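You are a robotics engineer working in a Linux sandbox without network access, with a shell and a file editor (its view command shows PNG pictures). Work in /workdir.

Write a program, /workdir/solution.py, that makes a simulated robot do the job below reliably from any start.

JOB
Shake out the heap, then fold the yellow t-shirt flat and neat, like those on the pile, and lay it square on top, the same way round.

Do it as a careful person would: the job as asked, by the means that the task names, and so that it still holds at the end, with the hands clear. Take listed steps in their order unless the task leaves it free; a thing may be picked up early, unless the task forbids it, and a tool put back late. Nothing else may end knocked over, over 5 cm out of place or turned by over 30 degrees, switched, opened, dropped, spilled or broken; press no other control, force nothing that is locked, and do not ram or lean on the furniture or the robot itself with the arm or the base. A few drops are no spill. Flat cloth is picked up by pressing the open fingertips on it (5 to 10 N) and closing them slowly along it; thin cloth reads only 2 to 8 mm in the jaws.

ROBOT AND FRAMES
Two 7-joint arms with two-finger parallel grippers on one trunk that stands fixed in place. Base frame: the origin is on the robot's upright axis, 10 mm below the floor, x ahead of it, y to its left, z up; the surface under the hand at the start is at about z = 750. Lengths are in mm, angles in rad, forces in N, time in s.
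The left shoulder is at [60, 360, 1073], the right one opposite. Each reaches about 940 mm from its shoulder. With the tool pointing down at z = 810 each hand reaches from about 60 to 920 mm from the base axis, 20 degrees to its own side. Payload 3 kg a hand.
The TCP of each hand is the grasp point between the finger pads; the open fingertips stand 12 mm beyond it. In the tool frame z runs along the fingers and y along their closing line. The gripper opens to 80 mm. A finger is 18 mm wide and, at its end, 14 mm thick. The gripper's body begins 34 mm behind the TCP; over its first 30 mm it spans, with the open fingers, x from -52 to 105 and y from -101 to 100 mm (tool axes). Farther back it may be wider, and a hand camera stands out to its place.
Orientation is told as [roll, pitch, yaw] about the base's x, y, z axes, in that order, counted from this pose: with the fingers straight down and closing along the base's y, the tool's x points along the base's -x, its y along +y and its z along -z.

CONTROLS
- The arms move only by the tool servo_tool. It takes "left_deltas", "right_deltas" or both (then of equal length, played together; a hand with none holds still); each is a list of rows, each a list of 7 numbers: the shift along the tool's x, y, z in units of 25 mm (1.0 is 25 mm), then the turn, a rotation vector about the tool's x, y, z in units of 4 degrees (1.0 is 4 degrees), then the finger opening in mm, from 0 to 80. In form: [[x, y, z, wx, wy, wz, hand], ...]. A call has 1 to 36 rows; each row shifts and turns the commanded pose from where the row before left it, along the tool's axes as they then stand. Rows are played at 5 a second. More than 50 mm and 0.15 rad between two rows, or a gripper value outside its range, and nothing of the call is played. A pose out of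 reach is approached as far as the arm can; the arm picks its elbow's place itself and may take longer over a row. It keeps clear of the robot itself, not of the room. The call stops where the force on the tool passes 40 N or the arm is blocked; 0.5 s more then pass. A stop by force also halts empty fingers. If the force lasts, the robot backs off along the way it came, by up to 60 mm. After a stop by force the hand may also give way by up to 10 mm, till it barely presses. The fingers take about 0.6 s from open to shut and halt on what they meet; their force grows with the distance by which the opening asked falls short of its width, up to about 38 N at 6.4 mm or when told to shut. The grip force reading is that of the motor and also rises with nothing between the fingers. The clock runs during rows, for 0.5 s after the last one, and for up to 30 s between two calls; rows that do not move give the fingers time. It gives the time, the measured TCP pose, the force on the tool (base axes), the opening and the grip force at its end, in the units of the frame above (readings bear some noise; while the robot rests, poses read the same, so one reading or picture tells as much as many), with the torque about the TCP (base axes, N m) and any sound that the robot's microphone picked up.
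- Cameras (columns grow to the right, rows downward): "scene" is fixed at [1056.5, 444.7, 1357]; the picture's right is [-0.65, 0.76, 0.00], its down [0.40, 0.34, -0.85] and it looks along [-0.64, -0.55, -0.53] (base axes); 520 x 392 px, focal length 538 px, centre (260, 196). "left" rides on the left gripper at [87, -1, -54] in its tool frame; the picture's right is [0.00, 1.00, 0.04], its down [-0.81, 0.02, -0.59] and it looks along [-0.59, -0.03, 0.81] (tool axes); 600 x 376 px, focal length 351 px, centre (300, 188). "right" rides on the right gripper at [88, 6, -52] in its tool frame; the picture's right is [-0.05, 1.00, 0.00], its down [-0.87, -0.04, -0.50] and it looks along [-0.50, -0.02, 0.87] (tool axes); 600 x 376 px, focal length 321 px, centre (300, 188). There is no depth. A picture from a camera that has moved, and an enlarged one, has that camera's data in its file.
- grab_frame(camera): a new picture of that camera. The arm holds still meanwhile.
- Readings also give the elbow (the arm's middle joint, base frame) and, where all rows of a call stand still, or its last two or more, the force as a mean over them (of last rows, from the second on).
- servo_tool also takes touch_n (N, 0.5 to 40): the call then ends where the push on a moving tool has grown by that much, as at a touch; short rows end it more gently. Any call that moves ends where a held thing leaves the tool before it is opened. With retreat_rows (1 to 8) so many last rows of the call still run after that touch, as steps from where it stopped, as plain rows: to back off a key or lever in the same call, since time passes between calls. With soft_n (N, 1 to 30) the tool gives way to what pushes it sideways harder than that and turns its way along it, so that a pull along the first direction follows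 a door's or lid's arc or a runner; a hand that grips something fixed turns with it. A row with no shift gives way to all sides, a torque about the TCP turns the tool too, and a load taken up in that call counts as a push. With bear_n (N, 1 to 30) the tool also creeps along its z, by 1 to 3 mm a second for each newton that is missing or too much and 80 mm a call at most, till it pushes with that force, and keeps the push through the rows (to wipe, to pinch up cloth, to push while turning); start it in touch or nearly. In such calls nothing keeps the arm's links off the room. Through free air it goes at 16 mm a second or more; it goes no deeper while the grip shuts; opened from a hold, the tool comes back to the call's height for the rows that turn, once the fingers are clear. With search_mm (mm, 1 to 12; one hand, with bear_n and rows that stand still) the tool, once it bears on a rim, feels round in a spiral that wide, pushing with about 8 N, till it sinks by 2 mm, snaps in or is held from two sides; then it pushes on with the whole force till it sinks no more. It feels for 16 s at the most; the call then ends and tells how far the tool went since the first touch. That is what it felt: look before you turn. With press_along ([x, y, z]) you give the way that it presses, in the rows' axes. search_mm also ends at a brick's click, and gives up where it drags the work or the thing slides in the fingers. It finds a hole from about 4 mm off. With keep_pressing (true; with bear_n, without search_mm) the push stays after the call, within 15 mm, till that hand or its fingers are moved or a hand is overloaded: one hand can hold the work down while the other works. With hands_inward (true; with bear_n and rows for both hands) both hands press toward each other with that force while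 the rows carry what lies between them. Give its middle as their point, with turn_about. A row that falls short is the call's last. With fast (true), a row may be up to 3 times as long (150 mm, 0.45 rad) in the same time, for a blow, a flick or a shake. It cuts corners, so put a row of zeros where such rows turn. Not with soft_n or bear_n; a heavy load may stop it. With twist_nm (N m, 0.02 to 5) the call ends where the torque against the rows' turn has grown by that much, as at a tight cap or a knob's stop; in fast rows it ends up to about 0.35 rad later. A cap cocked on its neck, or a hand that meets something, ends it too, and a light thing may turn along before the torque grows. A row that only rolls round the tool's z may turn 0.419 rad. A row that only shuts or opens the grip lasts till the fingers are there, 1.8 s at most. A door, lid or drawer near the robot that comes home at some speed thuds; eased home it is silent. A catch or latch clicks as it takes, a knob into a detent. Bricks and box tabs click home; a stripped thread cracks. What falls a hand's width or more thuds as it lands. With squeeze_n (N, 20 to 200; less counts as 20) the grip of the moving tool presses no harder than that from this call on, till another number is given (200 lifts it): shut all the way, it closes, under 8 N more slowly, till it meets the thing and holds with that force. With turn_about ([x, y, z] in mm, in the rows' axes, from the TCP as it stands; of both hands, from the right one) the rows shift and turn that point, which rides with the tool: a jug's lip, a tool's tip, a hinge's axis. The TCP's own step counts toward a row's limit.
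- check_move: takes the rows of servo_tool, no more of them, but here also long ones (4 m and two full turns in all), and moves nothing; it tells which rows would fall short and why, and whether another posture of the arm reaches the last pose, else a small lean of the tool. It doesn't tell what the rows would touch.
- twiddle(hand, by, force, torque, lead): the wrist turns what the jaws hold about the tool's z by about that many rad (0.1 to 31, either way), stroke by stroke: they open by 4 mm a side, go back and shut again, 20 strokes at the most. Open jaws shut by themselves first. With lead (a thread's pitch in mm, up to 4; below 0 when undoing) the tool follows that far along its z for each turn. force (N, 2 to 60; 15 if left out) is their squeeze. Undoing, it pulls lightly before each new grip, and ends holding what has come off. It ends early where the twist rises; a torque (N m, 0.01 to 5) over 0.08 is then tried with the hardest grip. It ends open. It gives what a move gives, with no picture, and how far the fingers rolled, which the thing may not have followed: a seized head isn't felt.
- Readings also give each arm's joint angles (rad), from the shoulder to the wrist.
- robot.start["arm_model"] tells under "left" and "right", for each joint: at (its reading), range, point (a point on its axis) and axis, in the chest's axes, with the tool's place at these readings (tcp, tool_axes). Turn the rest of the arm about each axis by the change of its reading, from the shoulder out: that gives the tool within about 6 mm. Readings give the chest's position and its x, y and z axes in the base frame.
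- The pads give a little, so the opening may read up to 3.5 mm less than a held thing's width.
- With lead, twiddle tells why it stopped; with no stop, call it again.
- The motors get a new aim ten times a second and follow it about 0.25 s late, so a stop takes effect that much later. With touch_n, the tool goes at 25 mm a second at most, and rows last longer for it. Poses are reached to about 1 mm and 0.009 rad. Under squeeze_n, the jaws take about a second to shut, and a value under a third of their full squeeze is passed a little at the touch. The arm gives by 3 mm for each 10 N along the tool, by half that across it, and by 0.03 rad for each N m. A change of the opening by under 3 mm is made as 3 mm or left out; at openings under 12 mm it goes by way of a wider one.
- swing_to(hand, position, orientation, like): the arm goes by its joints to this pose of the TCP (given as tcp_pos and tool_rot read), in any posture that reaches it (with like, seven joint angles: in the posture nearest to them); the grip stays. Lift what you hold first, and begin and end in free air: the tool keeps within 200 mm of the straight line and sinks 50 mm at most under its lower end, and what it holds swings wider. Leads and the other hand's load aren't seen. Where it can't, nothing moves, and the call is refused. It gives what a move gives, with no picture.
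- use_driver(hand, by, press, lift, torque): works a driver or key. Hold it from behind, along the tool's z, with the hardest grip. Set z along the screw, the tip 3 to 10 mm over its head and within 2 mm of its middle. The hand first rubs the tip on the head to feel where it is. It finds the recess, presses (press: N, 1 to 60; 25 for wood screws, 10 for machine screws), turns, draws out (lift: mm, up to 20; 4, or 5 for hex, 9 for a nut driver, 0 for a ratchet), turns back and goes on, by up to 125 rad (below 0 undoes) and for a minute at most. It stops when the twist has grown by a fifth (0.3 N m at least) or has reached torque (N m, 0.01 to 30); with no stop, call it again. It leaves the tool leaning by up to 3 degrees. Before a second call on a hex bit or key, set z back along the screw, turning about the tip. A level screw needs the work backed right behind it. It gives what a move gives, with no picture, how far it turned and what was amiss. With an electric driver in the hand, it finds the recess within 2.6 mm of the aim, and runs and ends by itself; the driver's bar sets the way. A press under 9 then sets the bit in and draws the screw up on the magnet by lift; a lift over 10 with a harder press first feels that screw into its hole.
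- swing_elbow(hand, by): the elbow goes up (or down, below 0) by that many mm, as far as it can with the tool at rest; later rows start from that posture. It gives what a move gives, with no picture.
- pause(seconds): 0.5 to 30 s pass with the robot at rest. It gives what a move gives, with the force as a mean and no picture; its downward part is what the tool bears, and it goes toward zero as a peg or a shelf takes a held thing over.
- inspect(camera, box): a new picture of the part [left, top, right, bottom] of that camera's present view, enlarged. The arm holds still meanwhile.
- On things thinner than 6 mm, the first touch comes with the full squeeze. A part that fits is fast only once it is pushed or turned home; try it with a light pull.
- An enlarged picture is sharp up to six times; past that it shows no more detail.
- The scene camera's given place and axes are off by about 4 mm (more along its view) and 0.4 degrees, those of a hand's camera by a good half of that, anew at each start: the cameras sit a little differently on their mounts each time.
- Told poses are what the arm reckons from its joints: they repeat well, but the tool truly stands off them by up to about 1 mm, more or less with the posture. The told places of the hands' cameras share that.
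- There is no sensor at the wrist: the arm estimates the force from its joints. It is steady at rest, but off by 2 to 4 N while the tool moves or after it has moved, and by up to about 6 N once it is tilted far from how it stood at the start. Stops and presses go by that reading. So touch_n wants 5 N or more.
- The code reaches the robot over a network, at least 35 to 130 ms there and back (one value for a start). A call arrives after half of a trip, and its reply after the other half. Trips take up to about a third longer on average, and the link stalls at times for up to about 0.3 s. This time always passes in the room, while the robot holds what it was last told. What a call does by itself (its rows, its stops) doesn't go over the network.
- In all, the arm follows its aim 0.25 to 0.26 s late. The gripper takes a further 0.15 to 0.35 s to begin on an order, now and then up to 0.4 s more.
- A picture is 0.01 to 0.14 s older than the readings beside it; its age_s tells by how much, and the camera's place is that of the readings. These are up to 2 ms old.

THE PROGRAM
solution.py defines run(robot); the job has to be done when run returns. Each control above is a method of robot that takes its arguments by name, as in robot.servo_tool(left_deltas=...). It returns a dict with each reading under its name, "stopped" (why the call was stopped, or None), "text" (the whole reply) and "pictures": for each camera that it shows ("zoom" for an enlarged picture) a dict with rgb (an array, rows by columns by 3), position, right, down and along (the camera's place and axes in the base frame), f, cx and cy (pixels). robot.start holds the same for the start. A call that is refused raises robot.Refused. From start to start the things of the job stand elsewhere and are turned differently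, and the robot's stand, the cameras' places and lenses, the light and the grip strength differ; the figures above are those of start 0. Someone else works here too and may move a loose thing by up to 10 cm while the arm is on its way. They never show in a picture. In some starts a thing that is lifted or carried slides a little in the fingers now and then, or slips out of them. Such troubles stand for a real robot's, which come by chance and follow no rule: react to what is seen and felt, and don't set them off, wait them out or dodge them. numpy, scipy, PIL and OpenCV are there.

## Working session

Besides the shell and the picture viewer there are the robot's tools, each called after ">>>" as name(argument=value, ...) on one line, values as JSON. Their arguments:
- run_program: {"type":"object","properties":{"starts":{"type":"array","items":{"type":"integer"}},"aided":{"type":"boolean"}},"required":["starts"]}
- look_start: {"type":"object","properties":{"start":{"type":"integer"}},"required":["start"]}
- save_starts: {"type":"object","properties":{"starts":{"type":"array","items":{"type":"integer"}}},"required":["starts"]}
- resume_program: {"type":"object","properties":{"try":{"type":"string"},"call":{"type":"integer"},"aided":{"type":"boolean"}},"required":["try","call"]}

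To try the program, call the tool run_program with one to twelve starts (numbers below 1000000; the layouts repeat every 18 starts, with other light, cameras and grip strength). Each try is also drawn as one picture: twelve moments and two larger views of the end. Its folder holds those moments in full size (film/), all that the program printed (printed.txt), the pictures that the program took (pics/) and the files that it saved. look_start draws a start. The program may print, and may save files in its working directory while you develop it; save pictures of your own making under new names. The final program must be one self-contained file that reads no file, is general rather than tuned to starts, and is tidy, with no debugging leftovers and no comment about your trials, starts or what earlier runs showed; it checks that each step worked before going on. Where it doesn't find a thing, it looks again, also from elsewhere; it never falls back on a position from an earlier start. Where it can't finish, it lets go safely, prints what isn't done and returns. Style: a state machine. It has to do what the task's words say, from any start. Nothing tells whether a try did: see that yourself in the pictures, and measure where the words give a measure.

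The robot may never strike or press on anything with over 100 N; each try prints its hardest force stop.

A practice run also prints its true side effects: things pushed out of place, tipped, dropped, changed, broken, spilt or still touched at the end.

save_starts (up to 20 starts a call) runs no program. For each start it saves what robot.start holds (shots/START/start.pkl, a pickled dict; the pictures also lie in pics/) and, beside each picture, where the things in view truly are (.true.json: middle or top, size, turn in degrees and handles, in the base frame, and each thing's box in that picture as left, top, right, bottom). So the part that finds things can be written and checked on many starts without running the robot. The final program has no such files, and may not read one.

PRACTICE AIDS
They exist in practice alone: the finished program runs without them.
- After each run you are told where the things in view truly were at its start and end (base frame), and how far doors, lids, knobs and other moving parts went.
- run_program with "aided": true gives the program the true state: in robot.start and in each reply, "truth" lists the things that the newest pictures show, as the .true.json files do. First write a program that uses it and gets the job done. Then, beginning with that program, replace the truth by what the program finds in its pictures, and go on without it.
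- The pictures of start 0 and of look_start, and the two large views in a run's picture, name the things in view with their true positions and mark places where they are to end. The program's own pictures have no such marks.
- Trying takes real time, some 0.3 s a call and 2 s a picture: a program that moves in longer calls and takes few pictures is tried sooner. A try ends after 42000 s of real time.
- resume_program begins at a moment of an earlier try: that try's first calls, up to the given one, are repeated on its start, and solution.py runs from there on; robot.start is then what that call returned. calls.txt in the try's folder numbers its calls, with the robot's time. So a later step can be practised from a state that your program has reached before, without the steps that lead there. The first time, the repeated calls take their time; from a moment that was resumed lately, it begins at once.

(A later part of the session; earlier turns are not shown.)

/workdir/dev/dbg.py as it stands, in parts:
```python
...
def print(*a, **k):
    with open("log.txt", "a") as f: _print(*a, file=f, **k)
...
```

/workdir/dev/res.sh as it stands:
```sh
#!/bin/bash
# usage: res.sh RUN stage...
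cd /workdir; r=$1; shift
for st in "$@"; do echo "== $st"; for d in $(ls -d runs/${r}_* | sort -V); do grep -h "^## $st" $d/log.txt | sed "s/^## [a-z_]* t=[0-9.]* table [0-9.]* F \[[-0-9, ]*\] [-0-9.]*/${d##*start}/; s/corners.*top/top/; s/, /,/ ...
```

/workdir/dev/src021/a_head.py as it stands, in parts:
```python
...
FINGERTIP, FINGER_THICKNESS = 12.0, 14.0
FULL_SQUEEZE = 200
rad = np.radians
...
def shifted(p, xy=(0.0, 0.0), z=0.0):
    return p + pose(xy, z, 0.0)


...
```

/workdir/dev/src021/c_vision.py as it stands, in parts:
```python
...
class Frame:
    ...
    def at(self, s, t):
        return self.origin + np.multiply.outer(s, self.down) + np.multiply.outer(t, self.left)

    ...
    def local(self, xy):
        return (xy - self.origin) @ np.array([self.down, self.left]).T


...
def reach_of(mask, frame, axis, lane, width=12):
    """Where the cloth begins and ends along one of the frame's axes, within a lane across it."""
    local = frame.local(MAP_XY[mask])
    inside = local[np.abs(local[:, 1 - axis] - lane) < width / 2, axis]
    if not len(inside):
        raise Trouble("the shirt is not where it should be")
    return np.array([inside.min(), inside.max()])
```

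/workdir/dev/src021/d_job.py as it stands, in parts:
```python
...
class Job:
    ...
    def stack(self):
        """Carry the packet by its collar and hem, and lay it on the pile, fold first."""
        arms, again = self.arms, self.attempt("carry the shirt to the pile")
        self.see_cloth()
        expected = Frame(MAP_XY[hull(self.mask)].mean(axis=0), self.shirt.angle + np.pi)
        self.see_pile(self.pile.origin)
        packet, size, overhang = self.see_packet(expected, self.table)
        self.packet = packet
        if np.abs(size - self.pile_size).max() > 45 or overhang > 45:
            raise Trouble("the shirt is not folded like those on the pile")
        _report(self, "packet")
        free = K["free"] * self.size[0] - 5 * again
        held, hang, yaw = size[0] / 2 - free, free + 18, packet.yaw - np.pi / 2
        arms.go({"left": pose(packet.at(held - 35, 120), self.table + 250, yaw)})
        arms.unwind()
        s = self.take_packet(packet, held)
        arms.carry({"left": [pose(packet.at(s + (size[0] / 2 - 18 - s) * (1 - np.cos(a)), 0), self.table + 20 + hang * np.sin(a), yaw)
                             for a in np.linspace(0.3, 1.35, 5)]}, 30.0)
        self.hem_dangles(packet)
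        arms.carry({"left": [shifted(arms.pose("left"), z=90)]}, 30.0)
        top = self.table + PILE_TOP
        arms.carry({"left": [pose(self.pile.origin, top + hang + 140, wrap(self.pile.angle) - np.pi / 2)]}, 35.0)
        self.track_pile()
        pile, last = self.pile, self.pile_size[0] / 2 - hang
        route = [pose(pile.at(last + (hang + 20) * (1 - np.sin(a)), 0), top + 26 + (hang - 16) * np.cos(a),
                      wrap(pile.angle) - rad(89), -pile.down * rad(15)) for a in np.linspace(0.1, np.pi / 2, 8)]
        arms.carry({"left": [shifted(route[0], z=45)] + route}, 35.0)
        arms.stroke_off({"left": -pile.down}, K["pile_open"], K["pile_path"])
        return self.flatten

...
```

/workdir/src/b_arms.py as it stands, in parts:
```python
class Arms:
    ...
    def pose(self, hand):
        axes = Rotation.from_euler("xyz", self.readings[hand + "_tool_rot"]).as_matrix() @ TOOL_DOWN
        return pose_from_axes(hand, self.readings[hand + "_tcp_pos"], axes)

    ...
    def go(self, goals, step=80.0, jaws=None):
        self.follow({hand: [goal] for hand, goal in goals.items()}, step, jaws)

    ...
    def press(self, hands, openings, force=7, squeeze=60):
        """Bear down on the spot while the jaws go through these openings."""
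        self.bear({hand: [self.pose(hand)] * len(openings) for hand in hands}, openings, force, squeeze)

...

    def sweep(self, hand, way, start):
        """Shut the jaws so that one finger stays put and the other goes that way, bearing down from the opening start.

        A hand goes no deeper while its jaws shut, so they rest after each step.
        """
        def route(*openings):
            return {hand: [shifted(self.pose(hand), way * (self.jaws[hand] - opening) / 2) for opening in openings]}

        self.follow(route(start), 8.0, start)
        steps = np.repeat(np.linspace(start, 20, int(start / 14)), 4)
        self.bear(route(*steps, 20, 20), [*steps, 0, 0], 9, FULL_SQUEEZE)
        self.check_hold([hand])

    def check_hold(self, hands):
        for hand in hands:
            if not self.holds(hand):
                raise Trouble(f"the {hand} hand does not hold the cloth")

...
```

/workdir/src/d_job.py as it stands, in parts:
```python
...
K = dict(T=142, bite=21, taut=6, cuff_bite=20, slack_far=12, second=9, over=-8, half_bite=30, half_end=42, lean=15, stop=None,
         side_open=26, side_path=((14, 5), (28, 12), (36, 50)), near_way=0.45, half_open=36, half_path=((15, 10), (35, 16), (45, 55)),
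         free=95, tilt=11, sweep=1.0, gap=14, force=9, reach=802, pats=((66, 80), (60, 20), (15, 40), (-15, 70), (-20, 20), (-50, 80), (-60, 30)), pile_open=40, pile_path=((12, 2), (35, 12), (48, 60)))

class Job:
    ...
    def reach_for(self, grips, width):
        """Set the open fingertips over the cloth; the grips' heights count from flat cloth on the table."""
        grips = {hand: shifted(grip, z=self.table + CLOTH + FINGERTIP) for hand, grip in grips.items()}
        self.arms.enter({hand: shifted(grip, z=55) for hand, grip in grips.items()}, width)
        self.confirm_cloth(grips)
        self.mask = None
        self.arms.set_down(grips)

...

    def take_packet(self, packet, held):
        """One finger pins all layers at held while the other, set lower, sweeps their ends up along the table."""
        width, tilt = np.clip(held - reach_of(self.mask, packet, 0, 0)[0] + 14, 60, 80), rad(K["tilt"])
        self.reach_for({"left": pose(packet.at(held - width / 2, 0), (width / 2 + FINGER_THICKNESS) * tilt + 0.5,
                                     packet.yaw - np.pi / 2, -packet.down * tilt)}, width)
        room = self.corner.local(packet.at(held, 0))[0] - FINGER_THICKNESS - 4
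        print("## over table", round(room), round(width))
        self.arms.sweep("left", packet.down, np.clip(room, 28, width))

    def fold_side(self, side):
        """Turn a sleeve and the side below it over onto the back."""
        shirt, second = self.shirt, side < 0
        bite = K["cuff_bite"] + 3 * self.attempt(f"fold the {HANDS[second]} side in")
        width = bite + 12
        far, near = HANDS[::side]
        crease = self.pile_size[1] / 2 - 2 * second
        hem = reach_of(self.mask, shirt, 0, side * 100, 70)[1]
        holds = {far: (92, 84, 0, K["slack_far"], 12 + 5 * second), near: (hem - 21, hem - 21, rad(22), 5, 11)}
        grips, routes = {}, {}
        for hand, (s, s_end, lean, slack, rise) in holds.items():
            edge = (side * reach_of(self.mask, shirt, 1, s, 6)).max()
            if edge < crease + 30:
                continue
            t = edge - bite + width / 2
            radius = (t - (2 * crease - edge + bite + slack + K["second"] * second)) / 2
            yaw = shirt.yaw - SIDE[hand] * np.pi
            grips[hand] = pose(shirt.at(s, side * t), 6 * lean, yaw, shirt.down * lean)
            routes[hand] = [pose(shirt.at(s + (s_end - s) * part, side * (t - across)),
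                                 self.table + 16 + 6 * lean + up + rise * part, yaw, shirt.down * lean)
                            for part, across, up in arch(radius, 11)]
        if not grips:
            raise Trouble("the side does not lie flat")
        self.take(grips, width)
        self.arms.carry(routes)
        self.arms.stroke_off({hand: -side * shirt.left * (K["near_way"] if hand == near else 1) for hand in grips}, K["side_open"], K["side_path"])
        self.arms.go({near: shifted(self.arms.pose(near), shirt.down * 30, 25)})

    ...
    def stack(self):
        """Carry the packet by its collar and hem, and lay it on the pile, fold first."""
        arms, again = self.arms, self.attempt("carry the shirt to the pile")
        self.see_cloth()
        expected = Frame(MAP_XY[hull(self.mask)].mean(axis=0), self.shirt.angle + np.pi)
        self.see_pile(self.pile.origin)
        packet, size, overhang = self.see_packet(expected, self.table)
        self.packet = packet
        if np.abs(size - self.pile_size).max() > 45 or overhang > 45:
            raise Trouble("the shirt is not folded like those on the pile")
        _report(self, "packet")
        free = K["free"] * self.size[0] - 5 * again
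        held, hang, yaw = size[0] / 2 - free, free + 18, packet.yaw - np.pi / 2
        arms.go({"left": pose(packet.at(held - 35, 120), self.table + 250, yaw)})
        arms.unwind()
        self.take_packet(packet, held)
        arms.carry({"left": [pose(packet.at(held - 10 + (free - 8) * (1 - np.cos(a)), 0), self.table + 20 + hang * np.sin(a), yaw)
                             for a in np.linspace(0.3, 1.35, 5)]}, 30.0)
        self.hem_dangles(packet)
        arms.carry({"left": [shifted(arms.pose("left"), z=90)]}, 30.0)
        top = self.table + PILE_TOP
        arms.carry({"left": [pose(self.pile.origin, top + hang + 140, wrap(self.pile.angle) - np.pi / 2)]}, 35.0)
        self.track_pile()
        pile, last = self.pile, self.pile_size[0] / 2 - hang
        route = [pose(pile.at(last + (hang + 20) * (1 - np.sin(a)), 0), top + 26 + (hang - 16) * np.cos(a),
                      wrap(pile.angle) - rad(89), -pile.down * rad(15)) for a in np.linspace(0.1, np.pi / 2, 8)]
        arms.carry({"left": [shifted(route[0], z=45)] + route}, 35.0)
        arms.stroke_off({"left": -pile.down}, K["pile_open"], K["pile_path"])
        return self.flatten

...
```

>>> run_program(starts=[3,4,8,9,10,17,1,137,6,7,12,2], aided=true)

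```text
start 3: the program ran to its end; ended at 215 s after 138 calls; force stops 1, the hardest at 40 N; side effects: none; picture: runs/022_start3/film.png
truly, at the start (base frame, mm): yellow t-shirt middle [556.0, 27.0, 734.0], its own corners (two of the hem, then the upper outer ends) [[769.0, -51.0, 734.0], [692.0, 207.0, 736.0], [413.0, 203.0, 735.0], [531.0, -198.0, 735.0]], the middle of its top edge [402.0, -19.0, 733.0], 100% lying open; linen board middle [503.0, 395.0, 736.0], turned 119.0 degrees
truly, at the end (base frame, mm): yellow t-shirt middle [514.0, 407.0, 783.0], its own corners (two of the hem, then the upper outer ends) [[464.0, 358.0, 781.0], [437.0, 408.0, 781.0], [507.0, 371.0, 780.0], [564.0, 402.0, 774.0]], the middle of its top edge [452.0, 378.0, 775.0], 26% lying open; folded blue t-shirt middle [505.0, 402.0, 764.0]; folded green t-shirt middle [504.0, 394.0, 748.0]; linen board middle [503.0, 395.0, 736.0], turned 119.0 degrees
TROUBLE stack stopped in row 11 (left hand): the force on the tool passed its limit at 40 N (the readings are from
wall 2314

start 4: the program ran to its end; ended at 213 s after 138 calls; force stops 1, the hardest at 40 N; side effects: none; picture: runs/022_start4/film.png
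truly, at the start (base frame, mm): yellow t-shirt middle [632.0, 6.0, 739.0], its own corners (two of the hem, then the upper outer ends) [[850.0, -57.0, 739.0], [756.0, 196.0, 741.0], [477.0, 172.0, 740.0], [622.0, -220.0, 740.0]], the middle of its top edge [481.0, -49.0, 738.0], 100% lying open; folded blue t-shirt middle [488.0, 354.0, 773.0]; folded green t-shirt middle [485.0, 346.0, 754.0]; linen board middle [485.0, 347.0, 741.0], turned 108.0 degrees
truly, at the end (base frame, mm): yellow t-shirt middle [495.0, 357.0, 787.0], its own corners (two of the hem, then the upper outer ends) [[439.0, 310.0, 784.0], [422.0, 377.0, 784.0], [481.0, 330.0, 787.0], [468.0, 371.0, 782.0]], the middle of its top edge [436.0, 338.0, 779.0], 27% lying open; folded blue t-shirt middle [489.0, 354.0, 769.0]; folded green t-shirt middle [485.0, 346.0, 753.0]; linen board middle [485.0, 347.0, 741.0], turned 108.0 degrees
TROUBLE stack stopped in row 7 (left hand): the force on the tool passed its limit at 40 N (the readings are from 
wall 2264

start 8: the program ran to its end; ended at 201 s after 137 calls; force stops 4, the hardest at 63 N; side effects: none; picture: runs/022_start8/film.png
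truly, at the start (base frame, mm): yellow t-shirt middle [662.0, 51.0, 750.0], its own corners (two of the hem, then the upper outer ends) [[864.0, -52.0, 749.0], [820.0, 213.0, 752.0], [543.0, 241.0, 755.0], [611.0, -170.0, 751.0]], the middle of its top edge [504.0, 24.0, 749.0], 100% lying open; folded blue t-shirt middle [582.0, 400.0, 784.0]; folded green t-shirt middle [583.0, 391.0, 765.0]; linen board middle [582.0, 392.0, 751.0], turned 134.0 degrees
truly, at the end (base frame, mm): yellow t-shirt middle [534.0, 22.0, 761.0], its own corners (two of the hem, then the upper outer ends) [[464.0, -3.0, 757.0], [475.0, 55.0, 760.0], [518.0, -8.0, 768.0], [519.0, 4.0, 755.0]], the middle of its top edge [456.0, 22.0, 751.0], 26% lying open; linen board middle [582.0, 392.0, 751.0], turned 134.0 degrees
TROUBLE stack stopped in row 7 (left hand): the force on the tool passed its limit at 40 N (the readings are from 
TROUBLE stack stopped in row 7 (left hand): the force on the tool passed its limit at 40 N (the readings are from 
TROUBLE stack stopped in row 7 (left hand): the force on the tool passed its limit at 63 N (the readings are from 
TROUBLE stack stopped in row 7 (left hand): the force on the tool passed its limit at 62 N (the readings are from 
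wall 1452

start 9: the program ran to its end; ended at 189 s after 120 calls; force stops 0; side effects: none; picture: runs/022_start9/film.png
truly, at the start (base frame, mm): yellow t-shirt middle [660.0, 36.0, 737.0], its own corners (two of the hem, then the upper outer ends) [[841.0, -101.0, 737.0], [844.0, 168.0, 739.0], [575.0, 246.0, 738.0], [570.0, -172.0, 738.0]], the middle of its top edge [499.0, 38.0, 737.0], 100% lying open; folded blue t-shirt middle [565.0, 433.0, 772.0]; folded green t-shirt middle [564.0, 424.0, 752.0]; linen board middle [563.0, 425.0, 739.0], turned 126.0 degrees
truly, at the end (base frame, mm): yellow t-shirt middle [571.0, 434.0, 782.0], its own corners (two of the hem, then the upper outer ends) [[537.0, 374.0, 783.0], [501.0, 431.0, 781.0], [557.0, 402.0, 788.0], [545.0, 441.0, 776.0]], the middle of its top edge [524.0, 400.0, 773.0], 29% lying open; folded blue t-shirt middle [565.0, 433.0, 765.0]; folded green t-shirt middle [564.0, 425.0, 750.0]; linen board middle [563.0, 425.0, 739.0], turned 126.0 degrees
wall 2246

start 10: the program ran to its end; ended at 205 s after 120 calls; force stops 0; side effects: none; picture: runs/022_start10/film.png
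truly, at the start (base frame, mm): yellow t-shirt middle [596.0, 22.0, 738.0], its own corners (two of the hem, then the upper outer ends) [[774.0, -118.0, 737.0], [782.0, 151.0, 740.0], [515.0, 234.0, 738.0], [502.0, -184.0, 739.0]], the middle of its top edge [435.0, 27.0, 737.0], 100% lying open; folded blue t-shirt middle [632.0, 469.0, 772.0]; folded green t-shirt middle [625.0, 465.0, 753.0]; linen board middle [625.0, 466.0, 739.0], turned 64.0 degrees
truly, at the end (base frame, mm): yellow t-shirt middle [639.0, 464.0, 782.0], its own corners (two of the hem, then the upper outer ends) [[577.0, 484.0, 782.0], [606.0, 529.0, 786.0], [608.0, 456.0, 783.0], [643.0, 499.0, 779.0]], the middle of its top edge [565.0, 494.0, 779.0], 28% lying open; folded blue t-shirt middle [633.0, 469.0, 765.0]; folded green t-shirt middle [625.0, 465.0, 751.0]; linen board middle [625.0, 466.0, 739.0], turned 64.0 degrees
wall 2371

start 17: the program ran to its end; ended at 208 s after 138 calls; force stops 1, the hardest at 42 N; side effects: none; picture: runs/022_start17/film.png
truly, at the start (base frame, mm): yellow t-shirt middle [485.0, 33.0, 741.0], its own corners (two of the hem, then the upper outer ends) [[665.0, -104.0, 741.0], [669.0, 165.0, 743.0], [400.0, 244.0, 742.0], [394.0, -174.0, 742.0]], the middle of its top edge [324.0, 36.0, 740.0], 100% lying open; folded blue t-shirt middle [500.0, 427.0, 775.0]; folded green t-shirt middle [501.0, 418.0, 756.0]; linen board middle [500.0, 419.0, 743.0], turned 136.0 degrees
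truly, at the end (base frame, mm): yellow t-shirt middle [497.0, 427.0, 790.0], its own corners (two of the hem, then the upper outer ends) [[480.0, 359.0, 788.0], [434.0, 410.0, 789.0], [499.0, 380.0, 796.0], [455.0, 426.0, 788.0]], the middle of its top edge [453.0, 382.0, 781.0], 29% lying open; folded blue t-shirt middle [500.0, 427.0, 771.0]; folded green t-shirt middle [501.0, 419.0, 755.0]; linen board middle [500.0, 419.0, 743.0], turned 136.0 degrees
TROUBLE stack stopped in row 7 (left hand): the force on the tool passed its limit at 42 N (the readings are from 
wall 2302

start 1: the program ran to its end; ended at 195 s after 120 calls; force stops 0; side effects: none; picture: runs/022_start1/film.png
truly, at the start (base frame, mm): yellow t-shirt middle [677.0, 28.0, 736.0], its own corners (two of the hem, then the upper outer ends) [[817.0, -150.0, 736.0], [888.0, 110.0, 738.0], [647.0, 253.0, 737.0], [537.0, -151.0, 737.0]], the middle of its top edge [522.0, 70.0, 735.0], 100% lying open; folded blue t-shirt middle [748.0, 481.0, 770.0]; folded green t-shirt middle [740.0, 477.0, 751.0]; linen board middle [741.0, 478.0, 738.0], turned 64.0 degrees
truly, at the end (base frame, mm): yellow t-shirt middle [765.0, 474.0, 784.0], its own corners (two of the hem, then the upper outer ends) [[704.0, 491.0, 774.0], [740.0, 529.0, 775.0], [720.0, 470.0, 793.0], [739.0, 507.0, 783.0]], the middle of its top edge [691.0, 508.0, 778.0], 31% lying open; folded blue t-shirt middle [748.0, 481.0, 765.0]; folded green t-shirt middle [740.0, 477.0, 750.0]; linen board middle [741.0, 478.0, 738.0], turned 64.0 degrees
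wall 2066

start 137: the program ran to its end; ended at 204 s after 128 calls; force stops 0; side effects: none; picture: runs/022_start137/film.png
truly, at the start (base frame, mm): yellow t-shirt middle [512.0, -13.0, 745.0], its own corners (two of the hem, then the upper outer ends) [[683.0, -162.0, 745.0], [704.0, 107.0, 748.0], [441.0, 202.0, 746.0], [408.0, -215.0, 746.0]], the middle of its top edge [352.0, 0.0, 745.0], 100% lying open; folded blue t-shirt middle [501.0, 416.0, 780.0]; folded green t-shirt middle [494.0, 411.0, 761.0]; linen board middle [495.0, 412.0, 747.0], turned 80.0 degrees
truly, at the end (base frame, mm): yellow t-shirt middle [501.0, 412.0, 793.0], its own corners (two of the hem, then the upper outer ends) [[434.0, 412.0, 800.0], [442.0, 466.0, 793.0], [475.0, 381.0, 796.0], [491.0, 460.0, 795.0]], the middle of its top edge [422.0, 421.0, 792.0], 27% lying open; folded blue t-shirt middle [501.0, 416.0, 775.0]; folded green t-shirt middle [494.0, 411.0, 759.0]; linen board middle [495.0, 412.0, 747.0], turned 80.0 degrees
wall 2245

start 6: the program ran to its end; ended at 199 s after 120 calls; force stops 0; side effects: none; picture: runs/022_start6/film.png
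truly, at the start (base frame, mm): yellow t-shirt middle [688.0, 3.0, 752.0], its own corners (two of the hem, then the upper outer ends) [[861.0, -142.0, 752.0], [877.0, 126.0, 755.0], [612.0, 217.0, 753.0], [588.0, -201.0, 753.0]], the middle of its top edge [527.0, 12.0, 752.0], 100% lying open; folded blue t-shirt middle [646.0, 403.0, 787.0]; folded green t-shirt middle [638.0, 400.0, 767.0]; linen board middle [639.0, 401.0, 754.0], turned 58.0 degrees
truly, at the end (base frame, mm): yellow t-shirt middle [659.0, 394.0, 801.0], its own corners (two of the hem, then the upper outer ends) [[579.0, 410.0, 798.0], [618.0, 468.0, 795.0], [600.0, 400.0, 809.0], [679.0, 343.0, 794.0]], the middle of its top edge [579.0, 424.0, 798.0], 29% lying open; folded blue t-shirt middle [647.0, 403.0, 781.0]; folded green t-shirt middle [638.0, 400.0, 766.0]; linen board middle [639.0, 401.0, 754.0], turned 58.0 degrees
wall 2312

start 7: the program ran to its end; ended at 187 s after 119 calls; force stops 0; side effects: none; picture: runs/022_start7/film.png
truly, at the start (base frame, mm): yellow t-shirt middle [651.0, 13.0, 746.0], its own corners (two of the hem, then the upper outer ends) [[833.0, -122.0, 745.0], [833.0, 147.0, 748.0], [563.0, 222.0, 746.0], [563.0, -196.0, 746.0]], the middle of its top edge [490.0, 13.0, 745.0], 100% lying open; folded blue t-shirt middle [673.0, 436.0, 780.0]; folded green t-shirt middle [665.0, 436.0, 761.0]; linen board middle [666.0, 436.0, 747.0], turned 44.0 degrees
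truly, at the end (base frame, mm): yellow t-shirt middle [677.0, 425.0, 791.0], its own corners (two of the hem, then the upper outer ends) [[604.0, 470.0, 790.0], [662.0, 500.0, 786.0], [629.0, 446.0, 792.0], [701.0, 418.0, 785.0]], the middle of its top edge [612.0, 484.0, 789.0], 30% lying open; linen board middle [666.0, 436.0, 747.0], turned 44.0 degrees
wall 2081

start 12: the program ran to its end; ended at 187 s after 120 calls; force stops 0; side effects: none; picture: runs/022_start12/film.png
truly, at the start (base frame, mm): yellow t-shirt middle [576.0, 35.0, 737.0], its own corners (two of the hem, then the upper outer ends) [[758.0, -99.0, 737.0], [758.0, 170.0, 739.0], [488.0, 244.0, 737.0], [489.0, -174.0, 738.0]], the middle of its top edge [415.0, 34.0, 736.0], 100% lying open; folded blue t-shirt middle [579.0, 411.0, 771.0]; folded green t-shirt middle [574.0, 405.0, 752.0]; linen board middle [574.0, 405.0, 738.0], turned 90.0 degrees
truly, at the end (base frame, mm): yellow t-shirt middle [599.0, 412.0, 784.0], its own corners (two of the hem, then the upper outer ends) [[513.0, 371.0, 788.0], [518.0, 433.0, 786.0], [581.0, 379.0, 791.0], [631.0, 384.0, 774.0]], the middle of its top edge [518.0, 411.0, 786.0], 27% lying open; folded blue t-shirt middle [579.0, 411.0, 766.0]; folded green t-shirt middle [574.0, 405.0, 751.0]; linen board middle [574.0, 405.0, 738.0], turned 90.0 degrees
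wall 2055

start 2: the program ran to its end; ended at 210 s after 139 calls; force stops 1, the hardest at 40 N; side effects: none; picture: runs/022_start2/film.png
truly, at the start (base frame, mm): yellow t-shirt middle [678.0, 6.0, 750.0], its own corners (two of the hem, then the upper outer ends) [[892.0, -68.0, 750.0], [811.0, 189.0, 752.0], [531.0, 179.0, 751.0], [657.0, -219.0, 751.0]], the middle of its top edge [524.0, -42.0, 749.0], 100% lying open; folded blue t-shirt middle [619.0, 399.0, 784.0]; folded green t-shirt middle [619.0, 390.0, 765.0]; linen board middle [619.0, 391.0, 752.0], turned 132.0 degrees
truly, at the end (base frame, mm): yellow t-shirt middle [626.0, 408.0, 797.0], its own corners (two of the hem, then the upper outer ends) [[580.0, 327.0, 801.0], [546.0, 374.0, 797.0], [593.0, 383.0, 796.0], [674.0, 421.0, 787.0]], the middle of its top edge [576.0, 350.0, 796.0], 29% lying open; folded blue t-shirt middle [619.0, 400.0, 777.0]; folded green t-shirt middle [619.0, 391.0, 763.0]; linen board middle [619.0, 391.0, 752.0], turned 132.0 degrees
TROUBLE stack stopped in row 7 (left hand): the force on the tool passed its limit at 40 N (the readings are from 
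wall 2167
```

```bash
cd /workdir && dev/res.sh 022 packet check && for d in $(ls -d runs/022_* | sort -V); do echo "${d##*start}: $(grep -hE '^## hem|^## over|^Done|^Not done' $d/log.txt | cut -c1-62 | tr '\n' ' ') T$(grep -h '## find' $d/log.txt | tail -1| cut -d' ' -f5)"; grep -hE "take_packet/(sweep|reach_for/set_down)" $d/log.txt | sed 's/.*| l //; s/ q[^ ]*//; s/NOTE.*stopped in/STOP/; s/NOTE.*//; s/(left.*//' | tr '\n' '|'; echo; done;  W=2000 python3 dev/tops.py 022 240 stack:left:1 check:left:-1
```

```text
== packet
1 rect 0,0 0.0 size 161,170 over 5 | neck -78,-3,12 own -65,-30,14 -64,46,13 -22,-25,10 -25,13,6 top 43
2 rect 0,0 0.0 size 162,176 over 4 | neck -66,-4,18 own -73,-33,20 -65,30,16 -26,5,5 59,-22,5 top 48
2 rect 0,0 0.0 size 162,177 over 4 | neck -67,-5,15 own -73,-34,20 -66,31,14 -26,5,5 60,-22,5 top 48
3 rect 0,0 0.0 size 160,160 over 5 | neck -71,11,7 own -60,-18,9 -57,40,9 -11,-23,8 56,-33,9 top 48
3 rect 0,0 0.0 size 160,160 over 6 | neck -70,11,6 own -62,-19,10 -57,39,8 -12,-24,9 55,-33,9 top 48
4 rect 0,0 0.0 size 166,161 over 5 | neck -75,-6,6 own -60,-32,11 -53,41,8 -9,-22,13 -9,18,7 top 37
4 rect 0,0 0.0 size 164,161 over 4 | neck -74,-7,4 own -60,-32,10 -53,41,8 -9,-22,11 -8,19,7 top 36
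6 rect 0,0 0.0 size 161,157 over 14 | neck -71,-14,19 own -61,-30,13 -55,33,10 -42,-24,15 57,-40,13 top 59
7 rect 0,0 0.0 size 169,164 over 5 | neck -78,-12,12 own -61,-31,11 -53,37,9 -30,-24,12 34,9,5 top 38
8 rect 0,0 0.0 size 150,145 over 2 | neck -40,1,33 own -68,-24,14 -59,30,15 -13,-26,20 -16,-15,6 top 51
8 rect 0,0 0.0 size 158,146 over 5 | neck -77,-1,18 own -64,-25,12 -56,31,14 -12,-28,21 -11,-16,9 top 49
8 rect 0,0 0.0 size 159,145 over 10 | neck -75,0,7 own -63,-24,10 -54,33,14 -11,-28,21 -9,-16,9 top 42
8 rect 0,0 0.0 size 159,146 over 11 | neck -74,1,5 own -64,-23,10 -54,34,13 -11,-28,21 -9,-16,8 top 41
9 rect 0,0 0.0 size 167,169 over 9 | neck -84,-1,5 own -58,-33,9 -58,42,11 -23,-17,11 -13,19,6 top 40
10 rect 0,0 0.0 size 163,157 over 3 | neck -77,-16,6 own -58,-17,10 -52,40,12 -17,-23,14 -8,26,12 top 38
12 rect 0,0 0.0 size 158,161 over 4 | neck -73,9,15 own -72,-38,15 -67,29,14 -11,-32,27 42,-29,12 top 45
17 rect 0,0 0.0 size 172,162 over 5 | neck -77,4,1 own -54,-25,10 -48,37,9 -21,-28,13 -19,32,10 top 37
17 rect 0,0 0.0 size 171,161 over 5 | neck -77,4,1 own -54,-25,10 -48,37,8 -22,-29,14 -19,31,12 top 37
137 rect 0,0 0.0 size 164,151 over 6 | neck -74,-2,22 own -62,-12,19 -59,41,12 -10,-29,20 -14,43,14 top 44
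== check
1 rect 5,0 -4.7 size 181,167 over 10 | neck -63,-1,43 own -44,-11,39 -28,39,40 -21,-23,58 -19,19,48 top 68
2 rect 1,3 0.3 size 158,174 over 5 | neck -62,-7,48 own -75,-27,53 -68,31,49 -27,6,48 58,-21,39 top 83
3 rect 3,1 1.2 size 159,156 over 7 | neck -57,6,43 own -56,-17,49 -55,40,49 -12,-27,48 53,-29,42 top 75
4 rect 8,0 -3.1 size 173,161 over 4 | neck -53,-1,42 own -58,-29,47 -54,40,47 -12,-23,50 -12,20,45 top 69
6 rect 5,3 4.8 size 160,158 over 10 | neck -68,-15,49 own -60,-27,49 -58,43,46 -37,-25,60 60,-31,45 top 86
7 rect -2,-4 -4.4 size 166,160 over 4 | neck -76,-8,46 own -71,-24,47 -52,39,43 -37,-23,49 34,9,42 top 68
9 rect -1,-2 -1.6 size 167,165 over 3 | neck -55,0,38 own -60,-29,48 -55,38,46 -27,-18,53 -14,20,41 top 65
10 rect 4,0 -5.0 size 155,153 over 2 | neck -71,-7,44 own -56,-11,46 -49,42,50 -16,-23,48 -2,31,44 top 64
12 rect 9,1 3.2 size 160,162 over 3 | neck -59,2,52 own -65,-38,54 -59,24,52 3,-30,57 53,-25,40 top 73
17 rect -7,1 0.2 size 172,162 over 4 | neck -63,5,42 own -62,-31,49 -56,38,50 -33,-30,57 -30,33,49 top 71
137 rect -5,-4 -2.6 size 163,148 over 3 | neck -79,-6,49 own -65,-13,57 -67,42,50 -20,-36,53 -17,44,52 top 70
1: ## over table 44 80 ## hem 1044.0 Done: the shirt measures 181 x 167 mm and lies within 17 mm of  T734.8
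[482, 30, 760] Fz-0 o79.7 g0 |[500, 28, 760] Fz-1 o44.7 g0 |[516, 26, 753] Fz7 o7.5 g20 |
2: ## over table 75 80 ## over table 79 80 ## hem 0.0 Done: the shirt measures 158 x 174 mm and lies within 11 mm of  T748.0
[502, 5, 773] Fz-1 o80.0 g0 |[505, 6, 773] Fz-2 o75.0 g0 |[512, 6, 768] Fz-0 o61.0 g0 STOP row 7 |[507, 8, 774] Fz1 o79.7 g0 |[507, 8, 773] Fz1 o79.7 g0 |[540, 10, 764] Fz10 o6.7 g29 |
3: ## over table 159 72 ## over table 164 77 ## hem 0.0 Done: the shirt measures 159 x 156 mm and lies within 9 mm of   T732.0
[462, 8, 756] Fz2 o72.0 g0 |[462, 8, 756] Fz2 o72.0 g0 |[476, 10, 750] Fz2 o42.8 g0 STOP row 11 |[467, 7, 757] Fz2 o77.0 g0 |[467, 8, 756] Fz2 o77.0 g0 |[497, 11, 748] Fz8 o8.6 g20 |
4: ## over table 88 80 ## over table 92 80 ## hem 0.0 Done: the shirt measures 173 x 161 mm and lies within 14 mm of  T737.2
[460, 1, 763] Fz1 o79.9 g0 |[460, 1, 763] Fz1 o79.9 g0 |[465, 0, 759] Fz1 o65.1 g0 STOP row 7 |[464, 0, 762] Fz2 o79.7 g0 |[464, 0, 762] Fz1 o79.7 g0 |[499, 0, 755] Fz11 o8.4 g39 |
6: ## over table 43 80 ## hem 0.0 Done: the shirt measures 160 x 158 mm and lies within 16 mm of  T749.3
[473, -36, 775] Fz1 o79.9 g0 |[492, -34, 774] Fz-0 o43.0 g0 |[506, -34, 768] Fz10 o8.5 g17 |
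7: ## over table 44 80 ## hem 0.0 Done: the shirt measures 166 x 160 mm and lies within 12 mm of  T743.0
[479, -28, 769] Fz0 o79.9 g0 |[497, -27, 768] Fz-1 o44.0 g0 |[511, -25, 761] Fz9 o7.5 g16 |
8: ## over table 72 67 ## over table 78 80 ## over table 82 80 ## over table 87 80 Not done: the shirt is not folded on the pile. This step faile  T747.4
[477, 23, 772] Fz-1 o66.6 g0 |[477, 23, 772] Fz-1 o66.6 g0 |[486, 23, 768] Fz-1 o51.1 g0 STOP row 7 |[476, 26, 773] Fz-1 o79.9 g0 |[477, 26, 773] Fz-1 o79.9 g0 |[482, 25, 769] Fz1 o79.5 g0 STOP row 7 |[480, 23, 773] Fz-1 o79.9 g0 |[480, 24, 773] Fz-2 o79.9 g0 |[483, 23, 769] Fz-1 o78.1 g0 STOP row 7 |[486, 22, 772] Fz-1 o79.5 g0 |[486, 22, 772] Fz-1 o79.5 g0 |[492, 21, 769] Fz-1 o79.9 g0 STOP row 7 |
9: ## over table 81 80 ## hem 0.0 Done: the shirt measures 167 x 165 mm and lies within 8 mm of   T735.2
[470, -5, 761] Fz-1 o79.6 g0 |[470, -4, 761] Fz-1 o79.6 g0 |[503, -5, 753] Fz10 o8.7 g23 |
10: ## over table 176 78 ## hem 0.0 Done: the shirt measures 155 x 153 mm and lies within 17 mm of  T735.5
[478, -5, 760] Fz-0 o79.7 g0 |[478, -5, 760] Fz-0 o79.7 g0 |[509, -5, 754] Fz9 o8.8 g30 |
12: ## over table 137 75 ## hem 0.0 Done: the shirt measures 160 x 162 mm and lies within 18 mm of  T733.7
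[474, -10, 759] Fz1 o75.8 g0 |[474, -11, 759] Fz0 o75.8 g0 |[505, -10, 750] Fz9 o6.5 g14 |
17: ## over table 209 80 ## over table 213 80 ## hem 0.0 Done: the shirt measures 172 x 162 mm and lies within 8 mm of   T739.1
[466, -6, 765] Fz2 o80.1 g0 |[466, -6, 765] Fz2 o80.1 g0 |[472, -7, 760] Fz0 o77.4 g3 STOP row 7 |[472, -8, 765] Fz2 o79.9 g0 |[471, -7, 764] Fz1 o79.9 g0 |[504, -8, 757] Fz10 o8.8 g43 |
137: ## over table 224 79 ## hem 0.0 Done: the shirt measures 163 x 148 mm and lies within 12 mm of  T743.2
[478, -2, 768] Fz1 o79.9 g0 |[478, -2, 768] Fz1 o79.9 g0 |[510, 2, 763] Fz9 o9.4 g38 |
```

View /workdir/pics/sheet.png

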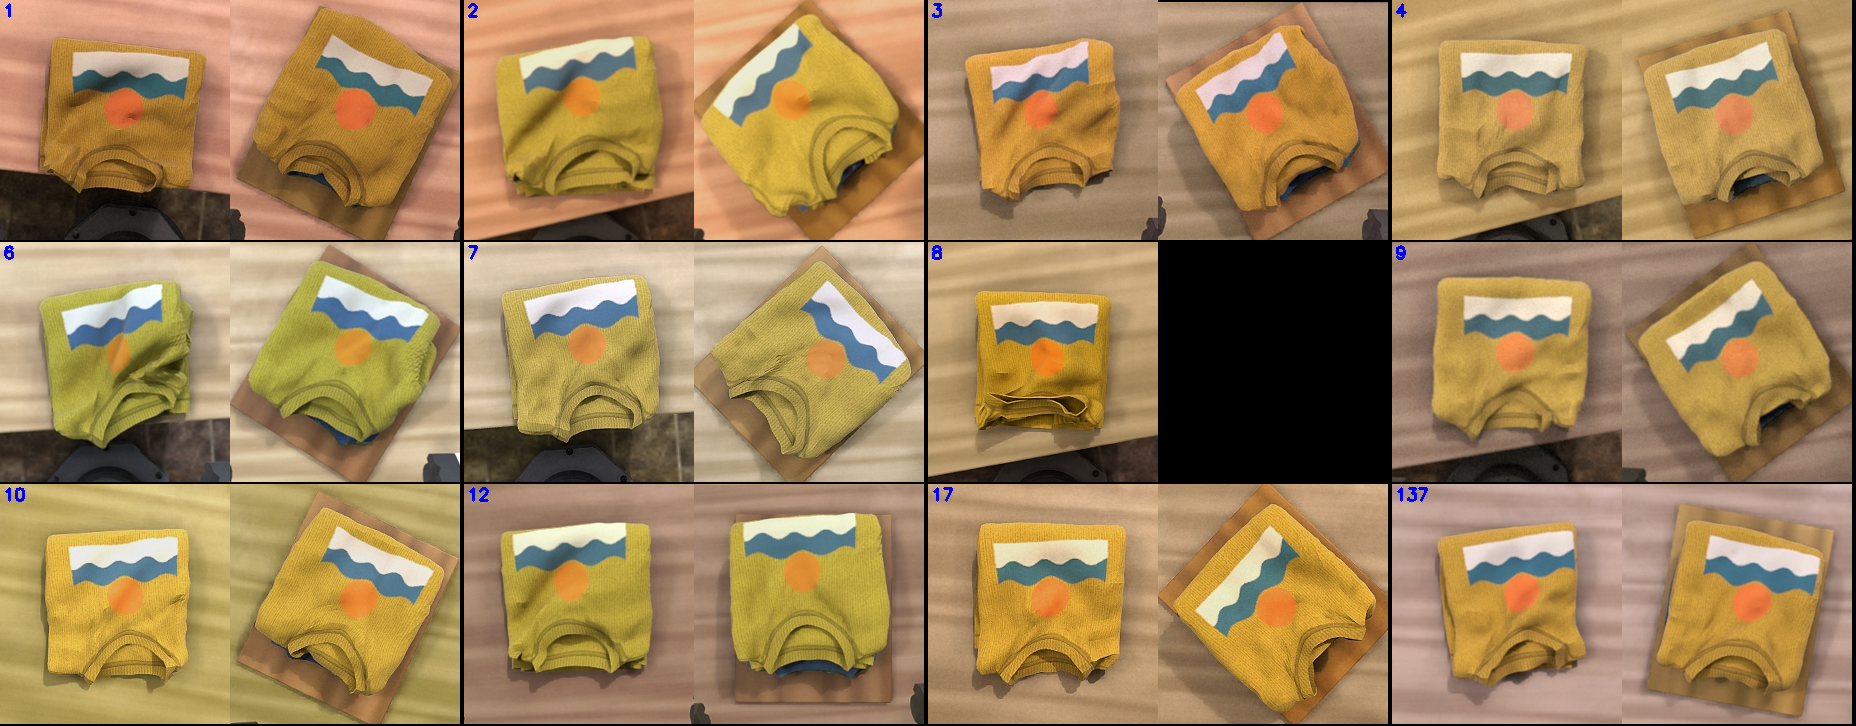

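```bash
cd /workdir && mkdir -p dev/src022 && cp src/*.py dev/src022/ && python3 - <<'E'
p='src/d_job.py';s=open(p).read()
a=s.index('    def take_packet(');b=s.index('    def fold_side')
s=s[:a]+'''    def take_packet(self, packet, held):
        """Grip all layers from the collar end up to held; tells where the hand then is along the packet.

        The hand leans so that one finger stands on the packet and the other on the table. That one first hovers
        up to the hem, nudging the collar aside, and is then set down to catch the lowest layer too.
        """
        width, tilt = np.clip(held - reach_of(self.mask, packet, 0, 0)[0] + 14, 64, 80), rad(K["tilt"])
        self.reach_for({"left": pose(packet.at(held - width / 2, 0), (width / 2 + FINGER_THICKNESS) * tilt,
                                     packet.yaw - np.pi / 2, -packet.down * tilt)}, width)
        to_edge = self.corner.local(packet.at(held, 0))[0]
        bite = np.clip(to_edge - 10, 32, K["start"])
        print("## over table", round(to_edge), round(width))
        self.arms.go({"left": shifted(self.arms.pose("left"), packet.down * (width - bite) / 2)}, 8.0, bite)
        self.arms.press(["left"], [bite, *np.repeat(np.linspace(bite, 22, 3), 3), 0, 0], K["force"], FULL_SQUEEZE)
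        self.arms.check_hold(["left"])
        return held - bite / 2

'''+s[b:]
s=s.replace('''        self.take_packet(packet, held)
''','''        s = self.take_packet(packet, held)
''').replace("packet.at(held - 10 + (free - 8) * (1 - np.cos(a)), 0)","packet.at(s + (free + 5) * (1 - np.cos(a)), 0)")
s=s.replace("tilt=11, sweep=1.0, gap=14, force=9,","tilt=10, start=56, force=8,")
open(p,'w').write(s)
p='src/b_arms.py';s=open(p).read()
a=s.index('    def sweep(');b=s.index('    def check_hold(')
s=s[:a]+s[b:]
open(p,'w').write(s)
E
dev/build.sh; python3 dev/mock2.py 0 2>&1 | tail -7 | cut -c1-200;  grep -E "stack/take_packet|stack/carry" /tmp/mk/log.txt | cut -c1-150
```

```text
1075 solution.py
## confirm [(1260, 0.0), (2579, 0.02)]
## over table 159 80
## hem 1266.75
## pile UNSEEN
## stack t=107.7 table 750.0 F [626, 383] 283.3 
## check t=143.7 table 750.0 F [626, 383] 283.3 rect [0, 0] 0.3 size [170, 156] over 0 
wall 2
[76] stack/take_packet/reach_for/enter  t=83.1 r0 | l [464, 0, 829] Fz0 o80.0 g0 q0.1,0.0,0.1,2.3,0.0,0.9,0.2 NOTE 
[77] stack/take_packet/reach_for/confirm_cloth/view grab_frame t=None r0 
[78] stack/take_packet/reach_for/set_down  t=84.2 r0 | l [464, 0, 774] Fz0 o80.0 g0 q0.1,0.0,0.1,2.3,0.0,0.9,0.2 NOTE 
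[79] stack/take_packet  t=85.1 r0 | l [476, 0, 774] Fz0 o56.0 g0 q0.1,0.0,0.1,2.3,0.0,0.9,0.2 NOTE 
[80] stack/take_packet/press/bear  t=88.0 r0 | l [476, 0, 774] Fz0 o3.0 g38 q0.1,0.0,0.1,2.3,0.0,0.9,0.2 NOTE 
[81] stack/carry  t=89.7 r0 | l [555, 0, 881] Fz0 o3.0 g38 q0.1,0.0,0.1,2.3,0.0,0.9,0.2 NOTE 
[85] stack/carry  t=93.0 r0 | l [555, 0, 971] Fz0 o3.0 g38 q0.1,0.0,0.1,2.3,0.0,0.9,0.2 NOTE 
[86] stack/carry  t=95.9 r0 | l [626, 383, 1048] Fz0 o3.0 g38 q0.1,0.0,0.1,2.3,0.0,0.9,0.2 NOTE 
[93] stack/carry  t=106.2 r0 | l [619, 412, 820] Fz0 o3.0 g38 q0.1,0.0,0.1,2.3,0.0,0.9,0.2 NOTE 
```

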